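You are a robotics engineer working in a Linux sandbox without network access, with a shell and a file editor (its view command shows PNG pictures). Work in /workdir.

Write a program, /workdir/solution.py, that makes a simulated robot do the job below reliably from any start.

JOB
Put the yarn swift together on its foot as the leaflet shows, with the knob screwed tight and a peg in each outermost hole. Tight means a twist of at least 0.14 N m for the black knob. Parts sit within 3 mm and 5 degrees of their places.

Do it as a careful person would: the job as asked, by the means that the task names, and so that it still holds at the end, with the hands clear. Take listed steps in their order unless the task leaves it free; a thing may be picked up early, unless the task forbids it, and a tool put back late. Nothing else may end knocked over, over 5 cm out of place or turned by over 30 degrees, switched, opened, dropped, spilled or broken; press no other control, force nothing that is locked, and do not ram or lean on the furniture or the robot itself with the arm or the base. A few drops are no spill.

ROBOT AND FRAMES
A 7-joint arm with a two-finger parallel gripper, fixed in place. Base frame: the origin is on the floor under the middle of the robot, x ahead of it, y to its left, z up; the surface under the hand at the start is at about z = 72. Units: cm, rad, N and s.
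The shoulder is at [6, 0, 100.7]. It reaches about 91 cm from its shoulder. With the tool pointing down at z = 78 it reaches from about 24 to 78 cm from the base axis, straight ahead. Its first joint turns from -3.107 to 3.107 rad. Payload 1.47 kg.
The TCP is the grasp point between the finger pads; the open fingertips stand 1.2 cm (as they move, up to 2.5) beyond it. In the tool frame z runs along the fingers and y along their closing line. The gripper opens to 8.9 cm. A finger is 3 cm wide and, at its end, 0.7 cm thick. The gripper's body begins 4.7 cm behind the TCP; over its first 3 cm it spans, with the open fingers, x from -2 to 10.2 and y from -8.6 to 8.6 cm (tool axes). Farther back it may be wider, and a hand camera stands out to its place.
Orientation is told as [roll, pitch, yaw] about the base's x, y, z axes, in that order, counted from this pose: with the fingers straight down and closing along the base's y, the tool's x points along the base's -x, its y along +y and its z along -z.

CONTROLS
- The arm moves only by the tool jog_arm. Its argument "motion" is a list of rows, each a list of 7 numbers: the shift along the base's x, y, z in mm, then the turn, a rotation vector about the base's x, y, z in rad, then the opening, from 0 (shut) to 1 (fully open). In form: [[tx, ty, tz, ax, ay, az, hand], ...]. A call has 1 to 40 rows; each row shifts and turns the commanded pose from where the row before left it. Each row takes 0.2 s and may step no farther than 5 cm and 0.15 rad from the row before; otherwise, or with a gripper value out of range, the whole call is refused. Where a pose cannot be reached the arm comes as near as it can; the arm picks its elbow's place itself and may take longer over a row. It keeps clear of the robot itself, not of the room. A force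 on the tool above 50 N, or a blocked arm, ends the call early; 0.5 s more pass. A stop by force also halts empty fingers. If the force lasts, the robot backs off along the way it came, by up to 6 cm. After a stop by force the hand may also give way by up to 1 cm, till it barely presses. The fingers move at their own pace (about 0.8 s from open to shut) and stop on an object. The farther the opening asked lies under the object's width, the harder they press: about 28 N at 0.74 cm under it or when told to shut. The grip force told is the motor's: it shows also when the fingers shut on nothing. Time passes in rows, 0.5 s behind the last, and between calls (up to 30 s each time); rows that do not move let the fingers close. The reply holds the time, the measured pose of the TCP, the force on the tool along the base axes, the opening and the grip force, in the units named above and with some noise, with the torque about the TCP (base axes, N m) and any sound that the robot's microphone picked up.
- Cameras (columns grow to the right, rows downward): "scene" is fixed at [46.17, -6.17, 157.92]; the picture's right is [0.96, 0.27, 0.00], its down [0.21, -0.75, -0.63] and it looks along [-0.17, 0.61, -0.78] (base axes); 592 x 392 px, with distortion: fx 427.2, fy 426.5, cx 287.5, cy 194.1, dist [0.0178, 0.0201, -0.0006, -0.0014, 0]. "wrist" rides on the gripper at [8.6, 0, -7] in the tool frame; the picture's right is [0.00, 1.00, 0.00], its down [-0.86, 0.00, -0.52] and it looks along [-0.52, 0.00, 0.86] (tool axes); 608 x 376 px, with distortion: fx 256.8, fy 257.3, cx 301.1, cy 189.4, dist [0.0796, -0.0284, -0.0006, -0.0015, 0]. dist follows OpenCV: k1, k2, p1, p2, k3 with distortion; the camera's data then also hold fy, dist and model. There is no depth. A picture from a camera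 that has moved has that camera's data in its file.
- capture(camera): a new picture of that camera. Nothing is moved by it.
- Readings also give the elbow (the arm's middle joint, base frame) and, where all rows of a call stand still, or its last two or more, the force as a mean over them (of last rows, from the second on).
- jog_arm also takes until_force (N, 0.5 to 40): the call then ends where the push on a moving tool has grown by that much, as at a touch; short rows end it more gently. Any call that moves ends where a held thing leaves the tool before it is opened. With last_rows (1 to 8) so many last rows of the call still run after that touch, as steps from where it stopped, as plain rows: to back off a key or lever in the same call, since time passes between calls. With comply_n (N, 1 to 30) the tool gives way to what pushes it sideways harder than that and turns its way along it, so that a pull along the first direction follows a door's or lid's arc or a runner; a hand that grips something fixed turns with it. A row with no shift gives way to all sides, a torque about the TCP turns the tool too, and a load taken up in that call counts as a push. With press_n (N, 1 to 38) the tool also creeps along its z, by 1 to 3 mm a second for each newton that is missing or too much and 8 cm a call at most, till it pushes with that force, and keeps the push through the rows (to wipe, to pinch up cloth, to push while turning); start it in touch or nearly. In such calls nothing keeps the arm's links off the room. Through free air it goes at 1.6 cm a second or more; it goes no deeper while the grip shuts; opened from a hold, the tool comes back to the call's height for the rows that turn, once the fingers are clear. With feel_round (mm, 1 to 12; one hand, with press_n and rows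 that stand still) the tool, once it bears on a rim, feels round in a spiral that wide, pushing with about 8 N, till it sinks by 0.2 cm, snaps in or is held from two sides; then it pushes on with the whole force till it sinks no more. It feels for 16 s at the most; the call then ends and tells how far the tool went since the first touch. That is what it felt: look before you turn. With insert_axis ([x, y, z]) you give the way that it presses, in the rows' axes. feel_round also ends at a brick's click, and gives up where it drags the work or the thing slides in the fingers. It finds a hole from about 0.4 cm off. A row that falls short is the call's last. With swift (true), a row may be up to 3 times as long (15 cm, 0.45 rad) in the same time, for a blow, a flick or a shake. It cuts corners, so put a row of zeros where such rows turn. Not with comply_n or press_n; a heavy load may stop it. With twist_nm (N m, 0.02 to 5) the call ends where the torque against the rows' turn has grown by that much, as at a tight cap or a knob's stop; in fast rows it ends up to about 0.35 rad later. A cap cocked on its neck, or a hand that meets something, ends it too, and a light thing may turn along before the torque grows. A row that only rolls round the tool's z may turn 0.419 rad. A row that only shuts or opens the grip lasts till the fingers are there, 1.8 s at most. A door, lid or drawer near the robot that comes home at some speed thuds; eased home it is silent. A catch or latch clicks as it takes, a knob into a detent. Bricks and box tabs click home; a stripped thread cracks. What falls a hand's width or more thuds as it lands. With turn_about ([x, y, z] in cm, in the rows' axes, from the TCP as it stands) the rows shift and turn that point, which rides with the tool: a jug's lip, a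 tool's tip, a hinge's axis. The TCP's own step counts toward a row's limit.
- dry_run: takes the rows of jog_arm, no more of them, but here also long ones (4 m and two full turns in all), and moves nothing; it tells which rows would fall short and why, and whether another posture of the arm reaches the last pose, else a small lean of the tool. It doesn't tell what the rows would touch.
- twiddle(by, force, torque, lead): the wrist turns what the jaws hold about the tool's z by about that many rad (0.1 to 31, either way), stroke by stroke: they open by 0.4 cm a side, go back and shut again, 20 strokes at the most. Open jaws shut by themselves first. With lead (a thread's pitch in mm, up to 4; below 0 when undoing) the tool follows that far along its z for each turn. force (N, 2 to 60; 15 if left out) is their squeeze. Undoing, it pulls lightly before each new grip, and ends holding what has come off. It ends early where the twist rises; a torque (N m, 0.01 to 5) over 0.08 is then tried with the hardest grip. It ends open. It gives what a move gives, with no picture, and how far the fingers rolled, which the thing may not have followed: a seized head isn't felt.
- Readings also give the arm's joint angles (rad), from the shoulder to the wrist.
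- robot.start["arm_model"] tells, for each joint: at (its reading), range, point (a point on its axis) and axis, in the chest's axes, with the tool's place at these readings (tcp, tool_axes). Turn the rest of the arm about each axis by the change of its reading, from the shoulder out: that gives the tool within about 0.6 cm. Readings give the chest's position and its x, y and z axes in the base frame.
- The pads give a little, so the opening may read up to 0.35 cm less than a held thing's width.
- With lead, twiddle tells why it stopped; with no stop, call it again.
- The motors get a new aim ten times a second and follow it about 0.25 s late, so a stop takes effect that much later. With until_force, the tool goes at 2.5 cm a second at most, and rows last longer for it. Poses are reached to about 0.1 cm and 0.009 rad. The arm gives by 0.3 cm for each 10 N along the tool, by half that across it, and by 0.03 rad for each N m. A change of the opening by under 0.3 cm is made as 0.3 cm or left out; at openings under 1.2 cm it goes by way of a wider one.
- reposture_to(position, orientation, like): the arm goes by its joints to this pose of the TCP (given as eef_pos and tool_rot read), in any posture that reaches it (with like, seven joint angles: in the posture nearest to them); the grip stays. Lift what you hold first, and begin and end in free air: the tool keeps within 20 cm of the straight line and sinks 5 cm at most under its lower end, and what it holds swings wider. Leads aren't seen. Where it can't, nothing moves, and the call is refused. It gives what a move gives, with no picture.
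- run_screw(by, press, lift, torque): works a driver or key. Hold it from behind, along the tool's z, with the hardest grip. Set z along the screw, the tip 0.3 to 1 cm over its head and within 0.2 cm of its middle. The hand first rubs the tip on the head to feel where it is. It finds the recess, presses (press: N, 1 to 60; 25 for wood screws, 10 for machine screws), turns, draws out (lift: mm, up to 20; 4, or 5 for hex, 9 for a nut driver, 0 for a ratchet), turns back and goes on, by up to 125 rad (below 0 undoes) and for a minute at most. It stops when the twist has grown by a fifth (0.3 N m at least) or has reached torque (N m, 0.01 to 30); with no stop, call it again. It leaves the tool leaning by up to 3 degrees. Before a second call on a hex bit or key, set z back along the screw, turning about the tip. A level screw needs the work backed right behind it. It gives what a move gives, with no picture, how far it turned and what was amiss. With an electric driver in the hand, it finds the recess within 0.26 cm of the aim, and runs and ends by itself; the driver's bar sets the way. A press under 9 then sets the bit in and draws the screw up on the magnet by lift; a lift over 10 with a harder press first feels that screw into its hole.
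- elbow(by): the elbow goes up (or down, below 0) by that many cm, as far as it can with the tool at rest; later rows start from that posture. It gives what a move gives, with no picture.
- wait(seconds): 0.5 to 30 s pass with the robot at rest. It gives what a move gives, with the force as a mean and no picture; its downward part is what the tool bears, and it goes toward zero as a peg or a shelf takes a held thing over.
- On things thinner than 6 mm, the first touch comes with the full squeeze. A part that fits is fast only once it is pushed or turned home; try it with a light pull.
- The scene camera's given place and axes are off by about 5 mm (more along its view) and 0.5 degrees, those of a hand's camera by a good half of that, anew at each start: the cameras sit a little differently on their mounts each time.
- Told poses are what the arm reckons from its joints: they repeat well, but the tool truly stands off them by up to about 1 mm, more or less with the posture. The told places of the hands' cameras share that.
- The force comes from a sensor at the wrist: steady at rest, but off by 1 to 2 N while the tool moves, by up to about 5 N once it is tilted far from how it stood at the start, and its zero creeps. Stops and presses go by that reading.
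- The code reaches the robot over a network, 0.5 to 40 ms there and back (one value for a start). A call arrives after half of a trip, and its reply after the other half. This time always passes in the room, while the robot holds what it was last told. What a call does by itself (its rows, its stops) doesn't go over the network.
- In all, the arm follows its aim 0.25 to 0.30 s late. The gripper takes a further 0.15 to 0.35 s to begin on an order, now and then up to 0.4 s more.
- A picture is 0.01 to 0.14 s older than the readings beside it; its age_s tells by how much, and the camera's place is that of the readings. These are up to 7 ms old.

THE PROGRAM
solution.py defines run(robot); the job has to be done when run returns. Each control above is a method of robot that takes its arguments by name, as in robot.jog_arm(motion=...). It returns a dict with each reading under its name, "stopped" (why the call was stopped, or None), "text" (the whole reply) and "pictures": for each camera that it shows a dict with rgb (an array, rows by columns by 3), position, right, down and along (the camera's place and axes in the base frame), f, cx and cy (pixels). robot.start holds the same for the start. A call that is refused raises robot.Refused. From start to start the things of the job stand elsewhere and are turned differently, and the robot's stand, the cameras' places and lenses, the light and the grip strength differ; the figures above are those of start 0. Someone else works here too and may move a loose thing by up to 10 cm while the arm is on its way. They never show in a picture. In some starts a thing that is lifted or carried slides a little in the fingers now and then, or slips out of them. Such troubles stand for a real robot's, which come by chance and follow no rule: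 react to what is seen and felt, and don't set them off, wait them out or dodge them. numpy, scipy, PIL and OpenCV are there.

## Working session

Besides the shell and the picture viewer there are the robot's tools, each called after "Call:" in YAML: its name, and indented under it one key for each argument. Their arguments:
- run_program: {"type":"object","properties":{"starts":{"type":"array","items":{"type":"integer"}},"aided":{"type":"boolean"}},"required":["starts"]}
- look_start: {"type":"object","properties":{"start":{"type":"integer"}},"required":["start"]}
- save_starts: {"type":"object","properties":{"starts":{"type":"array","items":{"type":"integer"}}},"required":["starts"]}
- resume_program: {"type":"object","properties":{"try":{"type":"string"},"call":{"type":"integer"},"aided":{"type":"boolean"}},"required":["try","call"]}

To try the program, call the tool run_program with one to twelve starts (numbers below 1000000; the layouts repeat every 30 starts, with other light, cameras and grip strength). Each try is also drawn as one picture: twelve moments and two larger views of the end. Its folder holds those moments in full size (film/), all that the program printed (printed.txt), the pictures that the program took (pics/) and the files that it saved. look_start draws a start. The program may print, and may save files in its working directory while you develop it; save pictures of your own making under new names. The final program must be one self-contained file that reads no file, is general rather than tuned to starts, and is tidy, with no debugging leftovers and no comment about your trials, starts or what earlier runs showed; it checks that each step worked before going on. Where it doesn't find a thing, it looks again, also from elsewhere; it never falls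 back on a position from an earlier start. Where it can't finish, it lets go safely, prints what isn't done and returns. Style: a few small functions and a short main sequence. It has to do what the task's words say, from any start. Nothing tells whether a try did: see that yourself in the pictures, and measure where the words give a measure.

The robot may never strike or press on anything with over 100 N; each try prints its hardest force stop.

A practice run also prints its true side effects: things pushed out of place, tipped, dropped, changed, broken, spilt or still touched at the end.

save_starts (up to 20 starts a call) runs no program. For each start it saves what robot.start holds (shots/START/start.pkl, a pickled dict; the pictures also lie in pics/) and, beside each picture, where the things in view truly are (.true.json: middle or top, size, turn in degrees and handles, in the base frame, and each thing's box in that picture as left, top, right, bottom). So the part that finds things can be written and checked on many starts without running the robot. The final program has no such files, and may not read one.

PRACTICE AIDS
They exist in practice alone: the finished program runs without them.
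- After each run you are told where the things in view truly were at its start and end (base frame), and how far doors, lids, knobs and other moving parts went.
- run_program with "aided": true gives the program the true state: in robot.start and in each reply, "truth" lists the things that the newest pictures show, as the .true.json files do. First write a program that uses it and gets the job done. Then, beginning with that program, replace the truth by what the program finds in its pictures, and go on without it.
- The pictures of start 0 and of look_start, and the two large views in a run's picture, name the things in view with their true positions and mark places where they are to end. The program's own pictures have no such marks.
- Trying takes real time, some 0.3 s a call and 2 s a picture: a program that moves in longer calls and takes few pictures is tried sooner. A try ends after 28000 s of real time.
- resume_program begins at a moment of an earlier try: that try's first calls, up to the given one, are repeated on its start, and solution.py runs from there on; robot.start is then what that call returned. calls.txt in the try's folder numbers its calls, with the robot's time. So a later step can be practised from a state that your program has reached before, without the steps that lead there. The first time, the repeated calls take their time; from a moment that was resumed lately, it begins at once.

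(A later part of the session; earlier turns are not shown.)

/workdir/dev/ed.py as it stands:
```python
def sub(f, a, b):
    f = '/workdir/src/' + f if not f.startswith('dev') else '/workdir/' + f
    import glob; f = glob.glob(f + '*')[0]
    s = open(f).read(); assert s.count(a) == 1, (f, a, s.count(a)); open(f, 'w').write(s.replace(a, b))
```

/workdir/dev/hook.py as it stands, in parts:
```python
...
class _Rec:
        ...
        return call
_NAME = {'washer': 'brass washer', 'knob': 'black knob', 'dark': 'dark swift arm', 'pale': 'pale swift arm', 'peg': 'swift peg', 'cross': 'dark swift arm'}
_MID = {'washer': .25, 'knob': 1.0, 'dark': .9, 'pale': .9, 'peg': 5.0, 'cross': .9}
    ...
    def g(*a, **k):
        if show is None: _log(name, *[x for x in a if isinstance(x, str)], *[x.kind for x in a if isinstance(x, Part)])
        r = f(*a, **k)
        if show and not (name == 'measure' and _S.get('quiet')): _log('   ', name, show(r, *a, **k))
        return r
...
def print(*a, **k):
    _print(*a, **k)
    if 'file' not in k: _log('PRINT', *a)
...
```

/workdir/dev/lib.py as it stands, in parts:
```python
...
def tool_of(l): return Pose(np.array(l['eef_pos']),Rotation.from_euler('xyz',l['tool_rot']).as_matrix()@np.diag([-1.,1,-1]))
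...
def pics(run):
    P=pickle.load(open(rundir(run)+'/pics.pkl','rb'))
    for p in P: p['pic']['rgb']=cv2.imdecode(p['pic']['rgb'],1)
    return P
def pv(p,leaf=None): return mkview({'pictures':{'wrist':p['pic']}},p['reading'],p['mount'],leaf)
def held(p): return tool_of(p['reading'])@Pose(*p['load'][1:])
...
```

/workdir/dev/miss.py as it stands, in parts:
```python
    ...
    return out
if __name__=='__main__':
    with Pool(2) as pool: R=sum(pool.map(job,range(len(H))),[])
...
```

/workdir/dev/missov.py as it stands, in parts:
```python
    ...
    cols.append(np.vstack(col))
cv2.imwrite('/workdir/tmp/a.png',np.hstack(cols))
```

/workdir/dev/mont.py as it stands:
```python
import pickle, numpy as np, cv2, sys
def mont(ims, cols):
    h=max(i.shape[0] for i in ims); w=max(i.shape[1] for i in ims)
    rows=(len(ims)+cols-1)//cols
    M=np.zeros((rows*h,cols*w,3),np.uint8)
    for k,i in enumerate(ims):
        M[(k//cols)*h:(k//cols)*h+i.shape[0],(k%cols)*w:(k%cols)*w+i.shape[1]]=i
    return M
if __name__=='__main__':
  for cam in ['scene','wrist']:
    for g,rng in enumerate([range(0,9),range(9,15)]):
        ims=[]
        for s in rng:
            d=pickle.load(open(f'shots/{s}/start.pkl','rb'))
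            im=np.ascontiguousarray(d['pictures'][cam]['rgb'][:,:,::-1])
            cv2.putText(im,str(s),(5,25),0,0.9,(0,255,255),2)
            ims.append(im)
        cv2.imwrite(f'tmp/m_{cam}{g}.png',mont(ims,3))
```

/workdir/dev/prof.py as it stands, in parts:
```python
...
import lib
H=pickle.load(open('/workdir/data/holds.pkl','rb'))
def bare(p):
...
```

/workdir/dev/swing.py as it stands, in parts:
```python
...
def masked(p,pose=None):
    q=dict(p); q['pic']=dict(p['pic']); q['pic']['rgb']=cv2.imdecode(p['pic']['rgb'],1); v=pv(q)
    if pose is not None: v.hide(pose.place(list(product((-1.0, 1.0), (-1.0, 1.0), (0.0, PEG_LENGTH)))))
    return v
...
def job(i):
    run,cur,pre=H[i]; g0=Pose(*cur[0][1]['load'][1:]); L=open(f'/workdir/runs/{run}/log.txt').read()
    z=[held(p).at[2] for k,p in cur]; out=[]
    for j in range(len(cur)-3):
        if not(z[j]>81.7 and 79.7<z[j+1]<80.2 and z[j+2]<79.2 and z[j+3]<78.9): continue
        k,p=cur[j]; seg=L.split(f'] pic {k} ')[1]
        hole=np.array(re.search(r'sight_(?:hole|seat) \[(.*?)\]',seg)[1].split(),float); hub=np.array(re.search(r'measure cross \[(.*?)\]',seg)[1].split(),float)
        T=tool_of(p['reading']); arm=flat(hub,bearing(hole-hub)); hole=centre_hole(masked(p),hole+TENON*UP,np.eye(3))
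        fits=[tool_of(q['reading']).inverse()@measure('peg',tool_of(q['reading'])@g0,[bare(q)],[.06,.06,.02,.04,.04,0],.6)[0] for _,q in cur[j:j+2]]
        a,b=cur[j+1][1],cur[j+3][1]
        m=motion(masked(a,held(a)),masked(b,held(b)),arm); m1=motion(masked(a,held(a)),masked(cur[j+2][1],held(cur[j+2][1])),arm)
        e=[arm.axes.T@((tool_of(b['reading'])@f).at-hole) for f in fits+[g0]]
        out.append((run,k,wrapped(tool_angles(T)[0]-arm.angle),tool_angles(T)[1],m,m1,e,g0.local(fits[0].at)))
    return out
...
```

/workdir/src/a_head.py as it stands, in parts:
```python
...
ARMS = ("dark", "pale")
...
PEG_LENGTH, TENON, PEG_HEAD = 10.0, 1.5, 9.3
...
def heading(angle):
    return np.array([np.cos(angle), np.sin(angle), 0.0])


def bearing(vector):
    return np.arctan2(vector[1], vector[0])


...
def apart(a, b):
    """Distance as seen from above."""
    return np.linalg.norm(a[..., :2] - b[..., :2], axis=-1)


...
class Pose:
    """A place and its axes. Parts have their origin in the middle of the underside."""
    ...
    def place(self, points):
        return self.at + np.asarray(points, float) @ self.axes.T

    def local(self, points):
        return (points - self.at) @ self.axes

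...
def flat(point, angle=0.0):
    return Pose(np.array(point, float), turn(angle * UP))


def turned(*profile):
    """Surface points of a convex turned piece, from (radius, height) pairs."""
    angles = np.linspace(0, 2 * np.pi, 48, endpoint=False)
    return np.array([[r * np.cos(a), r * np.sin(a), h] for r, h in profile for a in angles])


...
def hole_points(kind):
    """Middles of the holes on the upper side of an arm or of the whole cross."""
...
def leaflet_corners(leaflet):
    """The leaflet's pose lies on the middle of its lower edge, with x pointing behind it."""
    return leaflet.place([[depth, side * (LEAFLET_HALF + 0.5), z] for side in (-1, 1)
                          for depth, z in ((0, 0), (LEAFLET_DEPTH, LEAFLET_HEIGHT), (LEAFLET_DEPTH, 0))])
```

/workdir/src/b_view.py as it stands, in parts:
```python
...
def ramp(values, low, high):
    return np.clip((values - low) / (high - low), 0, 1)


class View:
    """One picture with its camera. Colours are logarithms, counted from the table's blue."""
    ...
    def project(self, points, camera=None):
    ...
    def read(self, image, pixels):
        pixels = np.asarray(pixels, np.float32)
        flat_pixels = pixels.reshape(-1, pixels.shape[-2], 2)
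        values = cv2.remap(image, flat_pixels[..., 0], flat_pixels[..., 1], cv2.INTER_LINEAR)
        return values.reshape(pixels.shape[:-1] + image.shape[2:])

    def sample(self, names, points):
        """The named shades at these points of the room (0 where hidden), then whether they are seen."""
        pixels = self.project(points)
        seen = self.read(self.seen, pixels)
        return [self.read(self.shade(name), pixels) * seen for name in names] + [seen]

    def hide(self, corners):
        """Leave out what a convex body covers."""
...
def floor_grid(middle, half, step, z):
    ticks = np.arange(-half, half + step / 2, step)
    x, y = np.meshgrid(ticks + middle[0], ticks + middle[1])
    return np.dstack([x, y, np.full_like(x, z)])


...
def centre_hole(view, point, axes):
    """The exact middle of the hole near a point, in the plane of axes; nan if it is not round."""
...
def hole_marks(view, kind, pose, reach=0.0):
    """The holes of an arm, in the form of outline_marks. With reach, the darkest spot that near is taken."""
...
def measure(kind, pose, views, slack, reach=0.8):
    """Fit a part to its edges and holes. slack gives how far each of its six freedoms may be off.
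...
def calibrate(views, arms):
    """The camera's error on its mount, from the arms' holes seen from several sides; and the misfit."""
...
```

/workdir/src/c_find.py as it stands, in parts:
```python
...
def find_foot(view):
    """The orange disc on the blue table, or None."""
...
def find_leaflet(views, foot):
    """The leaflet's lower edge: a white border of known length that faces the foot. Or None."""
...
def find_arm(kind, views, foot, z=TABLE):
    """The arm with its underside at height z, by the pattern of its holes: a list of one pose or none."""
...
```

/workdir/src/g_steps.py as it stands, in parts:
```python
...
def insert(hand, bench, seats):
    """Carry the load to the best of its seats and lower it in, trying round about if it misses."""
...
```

```bash
cd /workdir
cd dev && python - <<'E'
from ed import sub
sub('a_','''    "peg": [turned((0.88, 1.5), (0.82, 1.9), (0.68, 2.3)), turned((0.68, 2.0), (0.68, 9.0)),
            turned((0.68, 8.6), (0.88, PEG_HEAD), (0.5, PEG_LENGTH))],
''','''    "peg": [turned((0.22, 0.0), (0.43, 0.28), (0.43, TENON)), turned((0.885, TENON), (0.895, 1.8), (0.685, 2.3)),
            turned((0.685, 2.0), (0.645, 8.6)),
            turned((0.6, 8.5), (0.79, 8.9), (0.8, PEG_HEAD), (0.77, 9.6), (0.63, 9.85), (0.35, PEG_LENGTH))],
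''')
E
cat > slid.py <<'E'
from lib import *
from multiprocessing import Pool
H=pickle.load(open('/workdir/data/holds.pkl','rb'))
def bare(p):
    q=dict(p['pic']); q['rgb']=cv2.imdecode(q['rgb'],1); return View(q,p['mount'])
def job(i):
    run,cur,pre=H[i]; g0=Pose(*cur[0][1]['load'][1:]); out=[]
    for k,p in cur:
        if held(p).at[2]<79.7: continue
        v=bare(p); g=tool_of(p['reading'])@g0
        pose,share=measure('peg',g,[v],[.15,.05,.15,.05,.05,0],.7)
        ends=[[0,0,TENON],[0,0,PEG_HEAD]]; d=v.project(pose.place(ends))-v.project(g.place(ends))
        T=[t for t in p['truth'] if t['name']=='swift peg' and 'yaw' in t]; t=min(T,key=lambda t:np.linalg.norm(g.place([0,0,5])-t['centre']))
        out.append(np.r_[d[0],d[1,1],share,t['centre'][2]-g.place([0,0,5])[2],pose.at[2]-g.at[2]])
    return run,cur[0][0],np.array(out)
if __name__=='__main__':
    with Pool(2) as pool: R=pool.map(job,range(len(H)))
    pickle.dump(R,open('/workdir/tmp/slid.pkl','wb'))
    for run,k,o in R: print(run[2:].replace('start',''),k,' '.join(f'({a[0]:.1f} {a[1]:.1f} h{a[2]:.1f} z{a[4]:.2f}/{a[5]:.2f})' for a in o[[0,-1]]),f'sh {o[:,3].min():.2f} rng',np.ptp(o[:,:3],axis=0).round(1))
E
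cd .. && python dev/slid.py
```

```text
3_0 40 (-6.3 0.3 h1.4 z0.11/0.06) (-5.9 0.4 h2.4 z0.11/0.05) sh 0.86 rng [0.4 0.1 1. ]
3_0 51 (0.4 -0.2 h0.7 z0.06/0.02) (0.4 -0.7 h1.4 z-0.02/0.05) sh 0.87 rng [0.  0.4 0.7]
3_0 62 (-0.1 0.6 h-1.1 z0.06/-0.04) (-0.3 0.4 h-0.6 z0.07/-0.02) sh 0.96 rng [0.2 0.1 0.5]
3_0 73 (-0.7 0.6 h0.4 z-0.00/-0.01) (-0.3 0.2 h-0.1 z-0.04/-0.03) sh 0.96 rng [0.4 0.4 0.5]
3_1 52 (2.0 -0.6 h-0.3 z0.03/0.02) (0.9 -3.2 h-1.3 z0.04/0.01) sh 0.71 rng [1.2 2.6 1. ]
3_1 63 (0.7 -0.2 h0.2 z0.05/0.01) (0.6 0.0 h1.3 z-0.01/0.04) sh 0.95 rng [0.2 0.2 1.1]
3_1 74 (-0.6 -0.2 h-0.3 z-0.01/-0.01) (0.0 -0.8 h-0.1 z0.03/0.00) sh 0.95 rng [0.7 0.6 0.2]
3_1 85 (-0.2 0.5 h-0.3 z0.01/-0.00) (0.6 0.9 h-0.1 z0.03/-0.00) sh 0.88 rng [0.7 0.4 0.1]
3_10 47 (-5.3 1.0 h3.0 z0.31/0.11) (-5.5 0.5 h3.0 z0.30/0.09) sh 0.96 rng [0.2 0.5 0. ]
3_10 57 (-0.3 0.4 h1.7 z0.02/0.05) (-0.7 0.0 h1.5 z-0.01/0.05) sh 0.95 rng [0.4 0.4 0.1]
3_10 68 (-4.6 0.8 h0.4 z0.19/0.02) (-4.5 0.5 h3.0 z0.18/0.10) sh 0.88 rng [0.1 0.3 2.6]
3_11 47 (-2.0 1.4 h0.4 z0.04/0.00) (-1.8 2.2 h0.4 z-0.03/-0.01) sh 0.82 rng [0.2 0.8 0. ]
3_11 67 (-1.0 -0.2 h1.0 z0.02/0.03) (-0.6 0.3 h1.4 z0.02/0.04) sh 0.98 rng [0.3 0.4 0.4]
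3_12 45 (-1.4 0.5 h1.5 z-0.01/0.03) (-1.0 0.3 h1.4 z-0.01/0.03) sh 0.90 rng [0.4 0.2 0. ]
3_12 56 (4.2 1.8 h3.9 z0.23/0.15) (5.2 1.4 h4.1 z0.16/0.14) sh 0.90 rng [1.  0.5 0.2]
3_12 67 (0.0 0.7 h1.2 z0.00/0.03) (0.4 0.2 h0.8 z-0.06/0.03) sh 0.92 rng [0.4 0.5 0.3]
3_12 78 (-1.1 0.8 h0.3 z-0.01/0.00) (-0.8 0.8 h-0.6 z-0.00/-0.02) sh 0.90 rng [0.3 0.  0.9]
3_13 46 (-0.6 0.0 h0.6 z0.06/0.02) (-1.0 0.0 h-0.3 z0.02/-0.00) sh 0.89 rng [0.5 0.  0.9]
3_13 57 (0.2 0.8 h2.0 z-0.00/0.05) (0.1 1.2 h2.4 z0.02/0.06) sh 0.95 rng [0.1 0.4 0.4]
3_13 68 (0.8 0.8 h3.2 z0.04/0.10) (0.9 0.5 h2.4 z0.02/0.08) sh 0.97 rng [0.1 0.3 0.8]
3_13 79 (-0.7 1.1 h2.9 z0.02/0.09) (-0.8 1.0 h3.2 z-0.00/0.09) sh 0.97 rng [0.1 0.1 0.3]
3_2 40 (0.9 0.2 h0.5 z0.01/0.01) (0.6 0.3 h0.3 z-0.02/-0.01) sh 0.97 rng [0.3 0.1 0.2]
3_2 51 (-0.0 1.3 h2.2 z0.07/0.06) (-0.5 0.7 h1.4 z0.02/0.03) sh 0.97 rng [0.5 0.6 0.8]
3_2 62 (7.2 0.7 h4.1 z0.27/0.15) (8.1 0.4 h4.4 z0.20/0.13) sh 0.97 rng [1.  0.3 0.2]
3_3 40 (0.6 0.4 h0.3 z0.01/0.02) (1.1 -0.1 h-0.2 z0.01/-0.00) sh 0.98 rng [0.4 0.5 0.5]
3_3 51 (-0.6 -0.0 h1.5 z0.04/0.06) (-0.6 0.1 h1.7 z0.06/0.06) sh 0.91 rng [0.1 0.2 0.2]
3_3 62 (-1.0 0.1 h0.5 z0.03/0.01) (-0.9 -0.4 h-0.1 z0.02/-0.01) sh 0.96 rng [0.  0.5 0.6]
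3_3 72 (-0.6 -0.1 h-0.3 z0.03/0.00) (-0.6 0.2 h-0.8 z0.06/-0.02) sh 0.85 rng [0.  0.3 0.4]
3_6 40 (3.8 0.7 h0.9 z0.18/0.03) (2.8 2.9 h1.9 z0.16/0.06) sh 0.79 rng [1.  2.2 1.1]
3_6 51 (-0.8 -0.7 h-1.1 z-0.02/-0.05) (-0.5 -0.7 h-0.1 z-0.01/-0.00) sh 0.81 rng [0.3 0.  1. ]
3_6 62 (0.4 -0.4 h0.4 z-0.03/0.01) (0.5 -1.3 h-0.1 z-0.03/-0.00) sh 0.98 rng [0.1 0.8 0.5]
3_6 73 (6.0 1.3 h3.6 z0.13/0.14) (6.2 1.3 h3.7 z0.10/0.11) sh 0.91 rng [0.2 0.3 0.7]
3_8 40 (0.5 -0.3 h-0.8 z0.02/-0.02) (0.8 -0.6 h-0.3 z0.07/-0.00) sh 0.96 rng [0.3 0.2 0.4]
3_8 51 (-1.1 -0.8 h0.1 z0.01/0.01) (-1.5 -0.9 h0.2 z-0.05/0.01) sh 0.90 rng [0.4 0.  0.1]
3_8 62 (1.2 0.4 h0.6 z0.03/-0.00) (1.5 0.5 h1.0 z-0.01/0.02) sh 0.91 rng [0.3 0.2 0.5]
3_8 73 (0.5 0.9 h0.3 z0.02/0.00) (0.3 0.9 h-0.4 z-0.01/-0.02) sh 0.87 rng [0.2 0.  0.7]
5_10 46 (-2.1 -1.3 h-2.0 z-0.03/-0.06) (-1.9 0.3 h-0.9 z-0.00/-0.03) sh 0.96 rng [0.7 1.9 2. ]
5_10 63 (-0.7 0.2 h1.1 z0.06/0.02) (-0.5 0.7 h1.8 z0.07/0.06) sh 0.89 rng [0.5 0.9 1.1]
5_10 75 (0.2 -1.0 h-1.5 z0.02/-0.04) (5.5 3.4 h-0.6 z0.07/-0.05) sh 0.74 rng [5.5 5.6 3.4]
5_10 125 (-1.0 -0.6 h-0.5 z-0.01/-0.02) (-1.2 -0.2 h-0.5 z0.02/-0.02) sh 0.83 rng [0.3 0.4 0.4]
5_11 40 (0.3 -0.9 h-1.0 z-0.01/-0.03) (0.2 -0.2 h-0.3 z0.05/-0.02) sh 0.75 rng [0.2 0.7 1.3]
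5_11 52 (0.5 -0.8 h-0.6 z0.04/-0.03) (0.1 0.1 h0.8 z-0.04/0.01) sh 0.92 rng [1.1 0.9 1.7]
5_11 64 (0.1 -0.6 h0.1 z-0.00/-0.01) (-0.1 0.2 h0.4 z-0.00/0.01) sh 0.95 rng [0.5 0.8 0.7]
5_11 76 (0.8 0.0 h-0.5 z0.02/-0.02) (0.2 -0.0 h0.9 z-0.06/0.02) sh 0.85 rng [0.8 0.3 2. ]
5_14 52 (-1.7 -2.4 h-2.8 z-0.00/-0.08) (-1.4 -1.4 h-1.6 z0.05/-0.05) sh 0.94 rng [0.8 1.1 1.2]
5_14 64 (-0.4 0.6 h0.9 z-0.02/0.02) (-0.1 0.1 h1.2 z-0.06/0.03) sh 0.89 rng [0.9 0.9 1.5]
5_14 81 (0.2 -1.4 h-2.0 z-0.01/0.00) (-0.1 -0.5 h-1.6 z0.00/0.01) sh 0.85 rng [0.5 0.9 1.2]
5_14 93 (1.5 -0.6 h-0.4 z-0.01/-0.00) (1.2 1.0 h-0.7 z-0.04/-0.01) sh 0.83 rng [0.6 1.6 0.7]
5_2 46 (-0.4 -0.6 h-0.3 z-0.04/-0.03) (-0.2 0.2 h0.5 z0.02/0.00) sh 0.97 rng [0.3 1.  1.1]
5_2 58 (0.2 -0.3 h1.3 z0.03/0.03) (1.1 0.5 h1.3 z-0.00/0.04) sh 0.87 rng [1.  0.8 0.8]
5_2 70 (1.9 -0.9 h-0.6 z-0.01/-0.02) (1.4 0.3 h-0.7 z-0.01/-0.02) sh 0.93 rng [0.7 1.6 0.4]
5_2 82 (-0.7 -0.8 h-0.3 z-0.03/-0.00) (-0.6 1.2 h-0.3 z0.06/-0.02) sh 0.91 rng [0.2 2.  0.5]
5_34 53 (0.2 -1.8 h-2.0 z0.03/-0.06) (-0.4 -1.8 h-2.7 z-0.03/-0.07) sh 0.99 rng [0.9 1.1 0.8]
5_34 65 (0.4 -0.9 h-0.9 z-0.03/-0.02) (0.1 -0.6 h0.2 z0.04/0.01) sh 0.89 rng [0.4 0.7 1.3]
5_34 77 (1.3 -1.7 h-0.9 z-0.01/-0.03) (1.0 -1.1 h-1.2 z0.02/-0.04) sh 0.92 rng [0.3 1.  1.6]
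5_34 89 (1.1 -0.4 h0.0 z0.06/-0.00) (0.6 0.4 h-0.4 z0.03/-0.02) sh 0.86 rng [0.7 1.2 0.9]
5_35 53 (1.9 -0.5 h-0.9 z0.03/-0.01) (8.6 -3.0 h-0.5 z0.00/0.02) sh 0.79 rng [6.7 3.3 0.7]
5_35 65 (-6.8 3.2 h7.1 z0.40/0.26) (-5.0 7.6 h5.4 z0.89/0.09) sh 0.68 rng [2.3 5.2 4.5]
5_37 40 (0.4 -1.3 h0.1 z0.03/0.01) (0.6 -0.4 h2.1 z0.01/0.06) sh 0.74 rng [1.1 1.4 2.5]
5_37 57 (1.6 -0.4 h0.1 z0.02/-0.00) (1.1 0.4 h1.2 z0.00/0.03) sh 0.80 rng [0.7 1.3 1.8]
5_37 69 (1.8 -1.3 h-0.8 z0.02/-0.04) (2.0 -0.7 h0.0 z-0.01/-0.00) sh 0.91 rng [0.4 1.2 1.1]
5_37 81 (0.3 -1.0 h-0.2 z-0.03/-0.01) (-0.2 -0.1 h0.9 z-0.04/0.03) sh 0.79 rng [0.6 0.9 1.1]
5_39 41 (0.9 -0.6 h-0.1 z0.05/-0.01) (1.4 -0.6 h-0.9 z0.01/-0.04) sh 0.91 rng [0.8 0.2 0.8]
5_39 53 (-1.5 -0.2 h1.6 z0.08/0.05) (-1.6 -0.5 h0.6 z0.02/0.03) sh 0.88 rng [0.4 0.7 2.5]
5_39 65 (-1.6 -1.3 h-1.5 z0.02/-0.07) (-2.2 -0.7 h-2.2 z-0.02/-0.08) sh 0.91 rng [0.8 1.5 1.5]
5_39 87 (-0.0 -0.1 h0.9 z0.01/0.02) (-2.4 -2.7 h-0.5 z-0.03/-0.03) sh 0.85 rng [3.5 4.  2.9]
```

```bash
cd /workdir && cat > dev/holes.py <<'E'
from swing import *
def job(i):
    run,cur,pre=H[i]; L=open(f'/workdir/runs/{run}/log.txt').read(); z=[held(p).at[2] for k,p in cur]; out=[]
    for j in range(len(cur)-2):
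        if not(z[j]>81.7 and 79.7<z[j+1]<80.2): continue
        k,p=cur[j]; seg=L.split(f'] pic {k} ')[1]
        hole=np.array(re.search(r'sight_(?:hole|seat) \[(.*?)\]',seg)[1].split(),float); m=re.search(r'measure cross \[(.*?)\] ang (\S+)',seg)
        out.append((run,k,p,flat(np.array(m[1].split(),float),np.radians(float(m[2]))),hole))
    return out
if __name__=='__main__':
    R=sum(map(job,range(len(H))),[]); pickle.dump(R,open('/workdir/data/holes.pkl','wb')); ims=[]
    for run,k,p,cross,hole in R:
        v=masked(p); hs=cross.place(hole_points('cross')); g=hs[apart(hs,hole).argmin()]; h=centre_hole(v,g,np.eye(3))
        c=v.project(g).astype(int); x0,y0=c[0]-12,c[1]-12; S=6
        im=cv2.imdecode(p['pic']['rgb'],1)[y0:y0+24,x0:x0+24,::-1]; im=cv2.resize((255*(im/255.)**0.7).astype(np.uint8),None,fx=S,fy=S,interpolation=cv2.INTER_CUBIC)
        for q in v.project((g if np.isnan(h[0]) else h)+np.array([.46*heading(t) for t in np.linspace(0,6.28,12)])): cv2.circle(im,tuple(np.round(((q-[x0,y0]+.5)*S-.5)).astype(int)),1,(0,0,255) if np.isnan(h[0]) else (0,255,0),-1)
        im=np.ascontiguousarray(im[::-1,::-1]); cv2.putText(im,f'{len(ims)} {apart(h,g):.2f}',(2,12),0,.4,(255,255,255)); ims.append(im)
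    ims+=[0*ims[0]]*(-len(ims)%12)
    cv2.imwrite('/workdir/tmp/a.png',np.vstack([np.hstack(ims[i:i+12]) for i in range(0,len(ims),12)]))
E
python dev/holes.py
```

```text
(no output)
```

View /workdir/tmp/a.png

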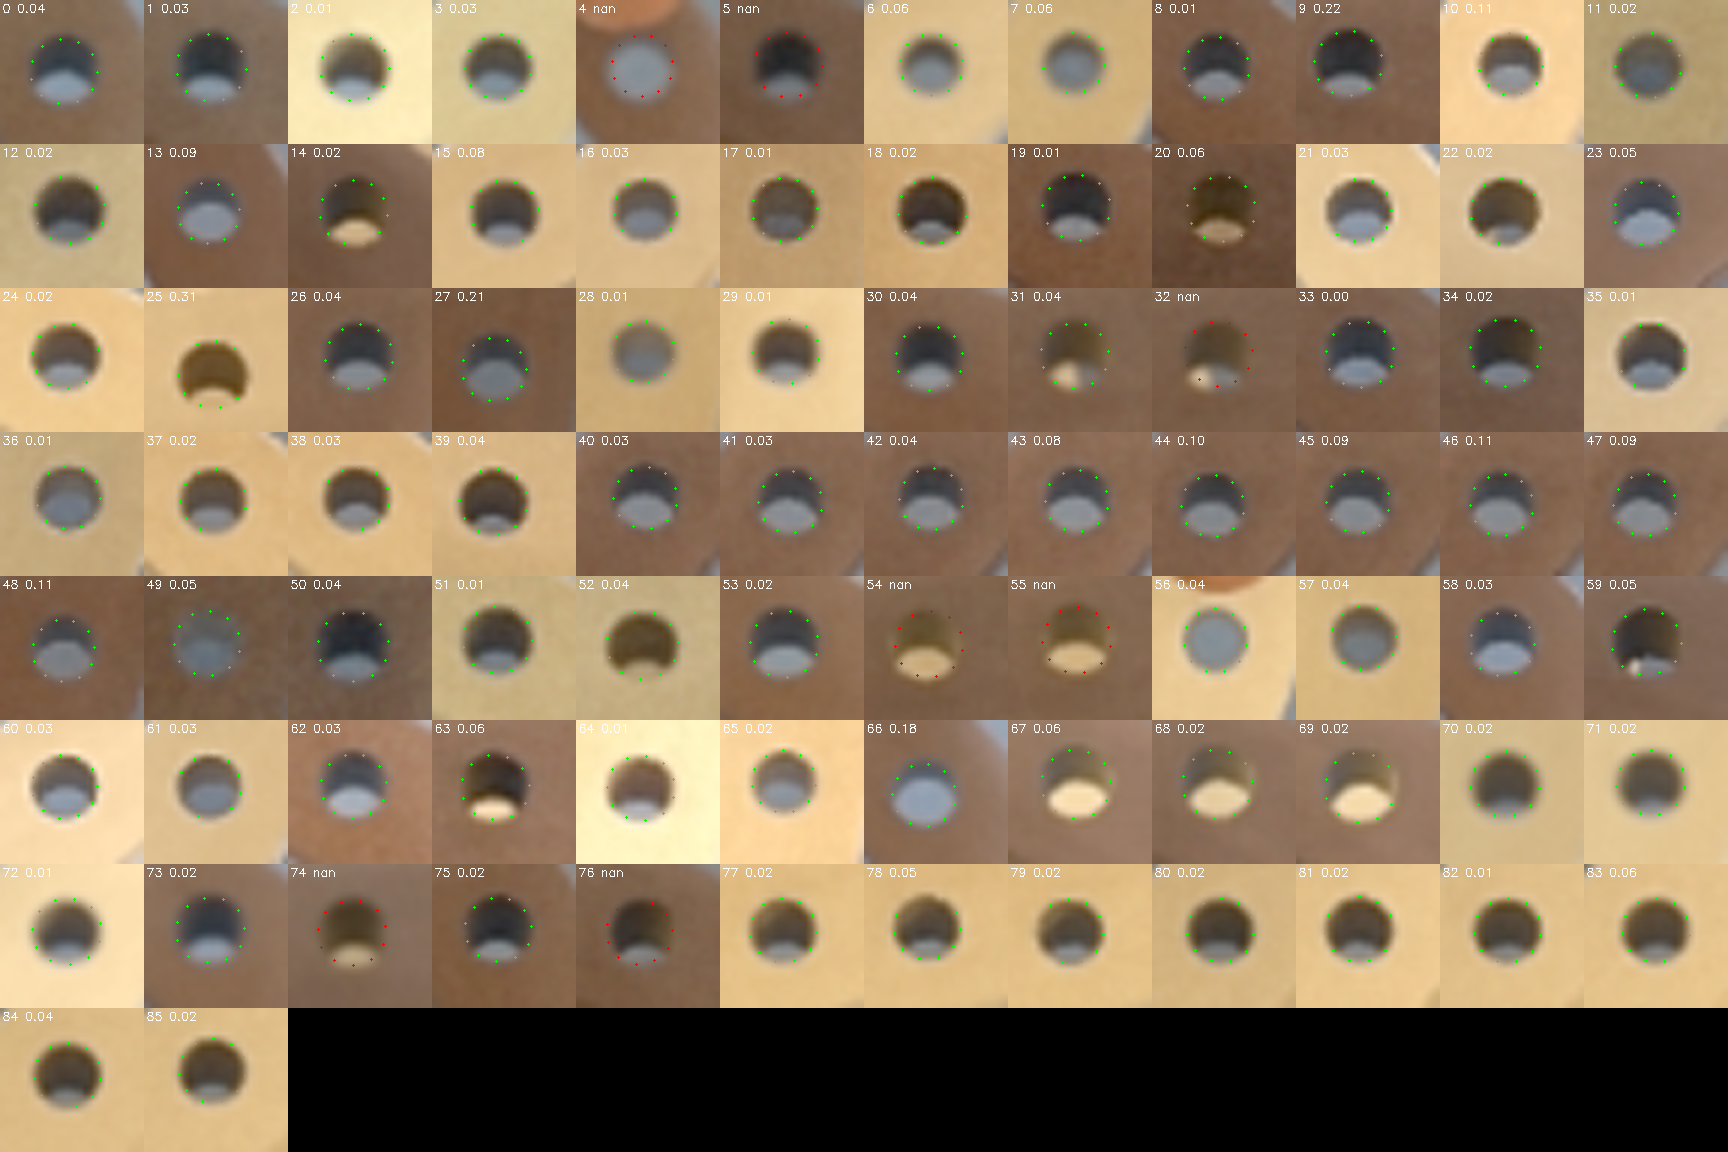

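```bash
cd /workdir && cat > dev/holes2.py <<'E'
from swing import *
R=pickle.load(open('/workdir/data/holes.pkl','rb'))
def centre2(view, point, axes, gam=1.0, inner=0.31, outer=0.65):
    rim = np.array([heading(a) for a in np.linspace(0, 2 * np.pi, 32, endpoint=False)])
    ticks = np.linspace(inner, outer, 24)
    design = np.c_[rim[:, :2], np.ones(len(rim))]
    for _ in range(8):
        colours = view.read(view.rgb, view.project(point + (rim @ axes.T)[:, None] * ticks[:, None]))**gam
        unlike = np.linalg.norm(colours - colours[:, -2:].mean(1, keepdims=True), axis=-1)
        step = unlike[:,:12].max(1)
        share=np.maximum.accumulate(np.minimum(unlike/step[:,None],1)[:,::-1],axis=1)
        radii = inner+(outer-inner)*(ramp(share,.3,.7).mean(1))
        w0 = np.minimum(step/(colours[:,-1].mean()*.2*gam),1); w=w0
        for _ in range(3):
            circle = np.linalg.lstsq(design*w[:,None], radii*w, rcond=None)[0]
            w = w0/np.hypot(1,(design @ circle - radii)/.03)
        point = point + axes[:, :2] @ circle[:2]
    return point if w.mean()>.4 and .38<circle[2]<.55 else np.full(3,np.nan)
V=[]
for run,k,p,cross,hole in R:
    v=masked(p,held(p)); arm=flat(cross.at,bearing(hole-cross.at)); hs=cross.place(hole_points('cross')); hs=hs[np.argsort(apart(hs,hole))[:3]]
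    vis=[v.sample([],h+floor_grid((0,0),.6,.6,0))[0].min()>=1 for h in hs]
    V.append((v,arm,hs,vis))
for name,f in [('old',centre_hole),('new',centre2),('gam2',partial(centre2,gam=2)),('in.26',partial(centre2,inner=.26)),('out.75',partial(centre2,outer=.75))]:
    res=[]; bad=0; out=[]
    for v,arm,hs,vis in V:
        c=np.array([f(v,h,np.eye(3)) if s or i==0 else np.full(3,np.nan) for i,(h,s) in enumerate(zip(hs,vis))]); bad+=np.isnan(c[0,0]); out.append(c[0]-hs[0])
        l=arm.local(c); res.append([l[0,0]-l[1,0]-3.5,l[0,0]-l[2,0]-7,(l[0,1]+l[2,1])/2-l[1,1]])
    print(name,'bad',bad,'n',np.isfinite(res).sum(0),'mean',np.nanmean(res,0).round(3).tolist(),'sd',np.nanstd(res,0).round(3).tolist())
    if name=='old': o=np.array(out)
    else: d=np.array(out)-o; print('   vs old sd',np.nanstd(d,0).round(3).tolist(),'max',np.nanmax(abs(d)).round(3), 'where old failed',np.array(out)[np.isnan(o[:,0]),:2].round(2).tolist())
E
python dev/holes2.py
```

```text
old bad 7 n [51 58 49] mean [0.004, -0.004, -0.001] sd [0.016, 0.025, 0.013]
new bad 0 n [58 66 58] mean [0.003, 0.001, -0.001] sd [0.014, 0.014, 0.009]
   vs old sd [0.014, 0.014, 0.0] max 0.042 where old failed [[0.08, 0.06], [0.03, 0.01], [0.06, -0.01], [0.04, -0.06], [-0.01, -0.01], [-0.0, 0.0], [-0.03, 0.02]]
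gam2 bad 0 n [58 66 58] mean [0.006, 0.006, 0.0] sd [0.013, 0.016, 0.007]
   vs old sd [0.018, 0.021, 0.0] max 0.064 where old failed [[0.07, 0.05], [0.0, -0.01], [0.05, -0.02], [0.02, -0.06], [-0.03, -0.01], [-0.03, -0.01], [-0.05, 0.01]]
in.26 bad 0 n [58 66 58] mean [0.007, 0.002, -0.001] sd [0.017, 0.016, 0.016]
   vs old sd [0.012, 0.013, 0.0] max 0.043 where old failed [[0.08, 0.07], [0.03, 0.01], [0.06, -0.0], [0.05, -0.05], [-0.01, 0.0], [-0.02, -0.01], [-0.05, 0.01]]
out.75 bad 0 n [58 66 58] mean [0.003, 0.002, -0.002] sd [0.012, 0.014, 0.008]
   vs old sd [0.014, 0.014, 0.0] max 0.043 where old failed [[0.05, 0.02], [0.03, 0.0], [0.06, -0.01], [0.04, -0.05], [-0.02, -0.01], [0.0, 0.0], [-0.04, 0.03]]
```

```bash
cd /workdir && cp src/b_view.py tmp/b_view_old.py && cat > dev/cal2.py <<'E'
from lib import *
import lib
from multiprocessing import Pool
old=centre_hole
def new(view, point, axes):
    """The exact middle of the hole near a point, in the plane of axes; nan if it is not round."""
    rim = np.array([heading(a) for a in np.linspace(0, 2 * np.pi, 32, endpoint=False)])
    ticks = np.linspace(0.3, 0.75, 24)
    design = np.c_[rim[:, :2], np.ones(len(rim))]
    for _ in range(8):
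        colours = view.read(view.rgb, view.project(point + (rim @ axes.T)[:, None] * ticks[:, None]))
        unlike_wood = np.linalg.norm(colours - colours[:, -2:].mean(1, keepdims=True), axis=-1)
        contrast = unlike_wood[:, :10].max(1) + 1e-6
        inside = ramp(np.maximum.accumulate(unlike_wood[:, ::-1], axis=1) / contrast[:, None], 0.3, 0.7)
        radii = ticks[0] + np.ptp(ticks) * inside.mean(1)
        weights = clear = np.minimum(contrast / (0.2 * colours[:, -1].mean() + 1), 1)
        for _ in range(3):
            circle = np.linalg.lstsq(design * weights[:, None], radii * weights, rcond=None)[0]
            weights = clear / np.hypot(1, (design @ circle - radii) / 0.03)
        point = point + axes[:, :2] @ circle[:2]
    return point if weights.mean() > 0.45 and 0.38 < circle[2] < 0.56 else np.full(3, np.nan)
def job(run):
    P=pics(run)[:6]; out=[]
    for f in (old,new):
        lib.centre_hole=f
        views=[pv({**p,'mount':np.zeros(6)}) for p in P]; foot=find_foot(views[1]); leaf=find_leaflet(views[:3],foot)
        for v in views[:3]: v.hide(leaflet_corners(leaf))
        arms={k:p for k in ARMS for p in find_arm(k,views[:3],foot)} if f is old else arms
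        m,e=calibrate(views,arms); n=sum(np.isfinite(hole_marks(v,k,p,.4)[:,5]).sum() for v in views for k,p in arms.items())//4
        out.append((m*[1,1,1,57,57,57],e,n))
    return run,out
if __name__=='__main__':
    with Pool(2) as pool:
        for run,o in pool.map(job,sorted(glob.glob('runs/03[35]_*'))): print(run[5:],o[0][0],o[1][0]-o[0][0],f'{o[0][1]:.2f} {o[1][1]:.2f}',o[0][2],o[1][2])
E
time python dev/cal2.py
```

```text
033_start0 [ 0.11  0.01  0.24  0.23  0.05 -0.23] [ 0.   -0.01  0.   -0.01 -0.   -0.01] 0.16 0.15 42 42
033_start1 [ 0.05 -0.13 -0.27  0.05  0.36 -0.11] [ 0.   -0.01  0.01 -0.01 -0.   -0.01] 0.11 0.10 55 55
033_start10 [ 0.01 -0.1  -0.44 -0.39  0.33  0.05] [ 0.   -0.    0.01 -0.   -0.   -0.01] 0.11 0.11 57 57
033_start11 [-0.07 -0.02  0.31  0.04 -0.1  -0.11] [ 0.   -0.    0.01  0.   -0.   -0.  ] 0.12 0.11 52 52
033_start12 [-0.17  0.16 -0.55 -0.05  0.17  0.13] [ 0.   -0.01  0.01 -0.01 -0.   -0.  ] 0.17 0.18 48 48
033_start13 [ 0.14  0.28 -0.32  0.27 -0.02 -0.34] [ 0.   -0.    0.   -0.01 -0.   -0.  ] 0.14 0.13 57 57
033_start2 [-0.52 -0.28  0.04  0.09  0.09 -0.6 ] [ 0.01 -0.    0.01  0.    0.   -0.02] 0.20 0.21 38 38
033_start3 [-0.03 -0.14  0.14 -0.27 -0.31 -0.23] [-0.   -0.01  0.   -0.01 -0.    0.01] 0.16 0.17 50 50
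033_start6 [ 0.07  0.2  -0.58 -0.24 -0.37  0.24] [ 0.   -0.01  0.01 -0.    0.   -0.  ] 0.13 0.13 57 57
033_start8 [-0.08 -0.05  0.41  0.08 -0.03 -0.16] [-0.    0.    0.    0.01 -0.    0.  ] 0.17 0.16 47 48
035_start10 [ 0.02 -0.09 -0.44 -0.37  0.32  0.05] [ 0.   -0.01  0.   -0.   -0.    0.01] 0.10 0.10 56 56
035_start11 [-0.06 -0.04  0.31  0.   -0.1  -0.11] [ 0.   -0.    0.01  0.   -0.01  0.01] 0.10 0.11 50 50
035_start14 [-0.1   0.1   0.43 -0.2   0.06  0.27] [ 0.   -0.    0.01 -0.   -0.   -0.01] 0.15 0.14 56 56
035_start2 [-0.53 -0.27  0.04  0.1   0.11 -0.64] [ 0.   -0.    0.01  0.    0.   -0.02] 0.17 0.18 31 30
035_start34 [ 0.05  0.   -0.44 -0.22  0.14 -0.15] [ 0.   -0.01  0.01 -0.01  0.01 -0.02] 0.13 0.13 52 53
035_start35 [-0.14  0.14  0.14 -0.05  0.07  0.25] [ 0.   -0.01  0.   -0.01  0.   -0.01] 0.10 0.10 56 56
035_start37 [-0.29 -0.29 -0.17  0.2  -0.11  0.26] [ 0.01 -0.01  0.01 -0.01 -0.   -0.01] 0.12 0.10 54 55
035_start39 [-0.04 -0.17 -0.66 -0.01 -0.17  0.01] [ 0.01 -0.01  0.01 -0.01 -0.01 -0.01] 0.13 0.12 47 45
real	0m36.208s
user	1m8.400s
sys	0m2.647s
```

```bash
cd /workdir && cat > tmp/c3.py <<'E'
import sys; sys.path.insert(0,'/workdir/dev')
from lib import *
for run in ['033_start2','033_start10','035_start35','035_start39','025_start0','025_start1','025_start3','025_start6','025_start8','025_start12']:
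    P=pickle.load(open(f'/workdir/runs/{run}/pics.pkl','rb')); S={}
    for p in P[-6:]:
        for t in p['truth'] or []:
            if t['name']=='swift peg' and 'yaw' in t: S[tuple(np.round(t['centre']))]=(t['centre'],t['tilt'],t['yaw'])
            if t['name']=='black knob' and 'yaw' in t: hub=t['centre']
    print(run,len(P),hub,list(S.values()))
print(sorted({t['name'] for t in P[0]['truth']}))
E
python tmp/c3.py; python - <<'E'
import pickle,glob
s=pickle.load(open(glob.glob('/workdir/shots/*/start.pkl')[0],'rb'))
for j in s['arm_model']['joints'] if 'joints' in s['arm_model'] else [s['arm_model']]: print(j)
print({k:v for k,v in s['arm_model'].items() if k!='joints'})
E
```

```text
033_start2 79 [37.8, 47.7, 80.6] [([17.1, 48.1, 101.4], 26, 85.0), ([60.1, 43.2, 77.5], 0, -51.0), ([5.2, 59.3, 72.9], 90, 99.0), ([32.3, 32.3, 72.9], 90, -120.0), ([33.0, 50.1, 101.4], 27, -2.0), ([53.3, 33.3, 101.5], 27, -94.0), ([24.0, 53.5, 72.9], 90, -151.0)]
033_start10 84 [48.4, 37.1, 80.6] [([33.3, 31.2, 83.0], 0, 48.0), ([68.8, 30.2, 77.5], 0, -42.0), ([68.0, 35.0, 72.9], 90, -39.0), ([41.4, 50.8, 83.6], 18, 14.0)]
035_start35 93 [44.9, 47.7, 80.6] [([64.4, 39.3, 77.5], 0, -52.0), ([62.1, 42.2, 77.5], 0, -52.0), ([57.8, 31.0, 73.1], 93, -79.0), ([49.4, 64.3, 72.9], 90, -164.0)]
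035_start39 130 [30.8, 40.7, 80.6] [([46.7, 43.3, 83.0], 0, -71.0), ([8.9, 64.8, 72.9], 90, 168.0), ([25.8, 56.8, 72.9], 90, 78.0), ([18.2, 34.1, 72.9], 90, -121.0)]
025_start0 65 [30.8, 47.7, 80.6] [([15.0, 43.8, 83.0], 0, 55.0), ([51.0, 40.1, 77.5], 0, -49.0), ([35.0, 32.4, 72.9], 90, 84.0), ([34.6, 32.0, 83.0], 0, -46.0), ([46.5, 51.5, 87.0], 1, -35.0), ([46.5, 51.6, 83.0], 0, -35.0)]
025_start1 67 [41.4, 51.3, 80.6] [([63.6, 41.1, 77.5], 0, -45.0), ([60.9, 43.8, 77.5], 0, -45.0), ([55.9, 47.7, 72.9], 90, -38.0), ([41.2, 67.8, 83.6], 20, -69.0)]
025_start3 74 [48.4, 37.1, 80.6] [([61.7, 46.5, 83.0], 0, 44.0), ([35.2, 27.0, 83.4], 9, 66.0), ([91.9, -1.9, 0.9], 90, -135.0), ([23.5, -0.1, 0.9], 90, -154.0)]
025_start6 78 [37.8, 40.7, 80.6] [([40.8, 70.7, 72.9], 90, 139.0), ([66.8, 43.5, 0.9], 90, -6.0), ([23.2, 20.8, 0.9], 90, 14.0), ([28.7, 27.1, 72.9], 90, -2.0)]
025_start8 65 [41.4, 44.2, 80.6] [([64.5, 36.7, 77.5], 0, -47.0), ([61.9, 39.5, 77.5], 0, -47.0), ([47.6, 28.8, 73.1], 93, -10.0), ([36.3, 59.0, 72.9], 90, 119.0)]
025_start12 63 [37.8, 47.7, 80.6] [([59.5, 39.2, 77.5], 0, -56.0), ([57.4, 42.3, 77.5], 0, -56.0), ([27.6, 60.2, 72.9], 90, 131.0), ([39.9, 31.3, 83.7], 15, 2.0)]
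['black knob', 'brass washer', 'dark swift arm', 'pale swift arm', 'swift peg']
{'at': [1.40656, -0.7271, -1.00566, 1.99334, -0.59655, 1.58842, -2.61398], 'range': [[-3.05433, 3.05433], [-2.02458, 2.05949], [-3.05433, 3.05433], [-0.05236, 3.15905], [-3.05433, 3.05433], [-1.65806, 3.10669], [-3.05433, 3.05433]], 'point': [[6.0, 0.0, 0.0], [6.0, 0.0, 0.0], [2.81, -19.22, 21.89], [7.53, -17.87, 23.76], [39.21, -4.46, 30.8], [39.21, -4.46, 30.8], [45.79, -0.64, 21.11]], 'axis': [[0.0, 0.0, 1.0], [-0.9865, 0.1635, 0.0], [-0.1087, -0.6558, 0.747], [-0.4252, 0.7099, 0.5614], [0.8641, 0.503, 0.0184], [-0.5031, 0.8643, -0.0004], [0.0009, 0.0001, -1.0]], 'slides': [False, False, False, False, False, False, False], 'tcp': [45.81, -0.64, 6.13], 'tool_axes': [[-1.0, 0.0005, -0.0009], [0.0005, 1.0, 0.0001], [0.0009, 0.0001, -1.0]]}
{'at': [1.40656, -0.7271, -1.00566, 1.99334, -0.59655, 1.58842, -2.61398], 'range': [[-3.05433, 3.05433], [-2.02458, 2.05949], [-3.05433, 3.05433], [-0.05236, 3.15905], [-3.05433, 3.05433], [-1.65806, 3.10669], [-3.05433, 3.05433]], 'point': [[6.0, 0.0, 0.0], [6.0, 0.0, 0.0], [2.81, -19.22, 21.89], [7.53, -17.87, 23.76], [39.21, -4.46, 30.8], [39.21, -4.46, 30.8], [45.79, -0.64, 21.11]], 'axis': [[0.0, 0.0, 1.0], [-0.9865, 0.1635, 0.0], [-0.1087, -0.6558, 0.747], [-0.4252, 0.7099, 0.5614], [0.8641, 0.503, 0.0184], [-0.5031, 0.8643, -0.0004], [0.0009, 0.0001, -1.0]], 'slides': [False, False, False, False, False, False, False], 'tcp': [45.81, -0.64, 6.13], 'tool_axes': [[-1.0, 0.0005, -0.0009], [0.0005, 1.0, 0.0001], [0.0009, 0.0001, -1.0]]}
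```

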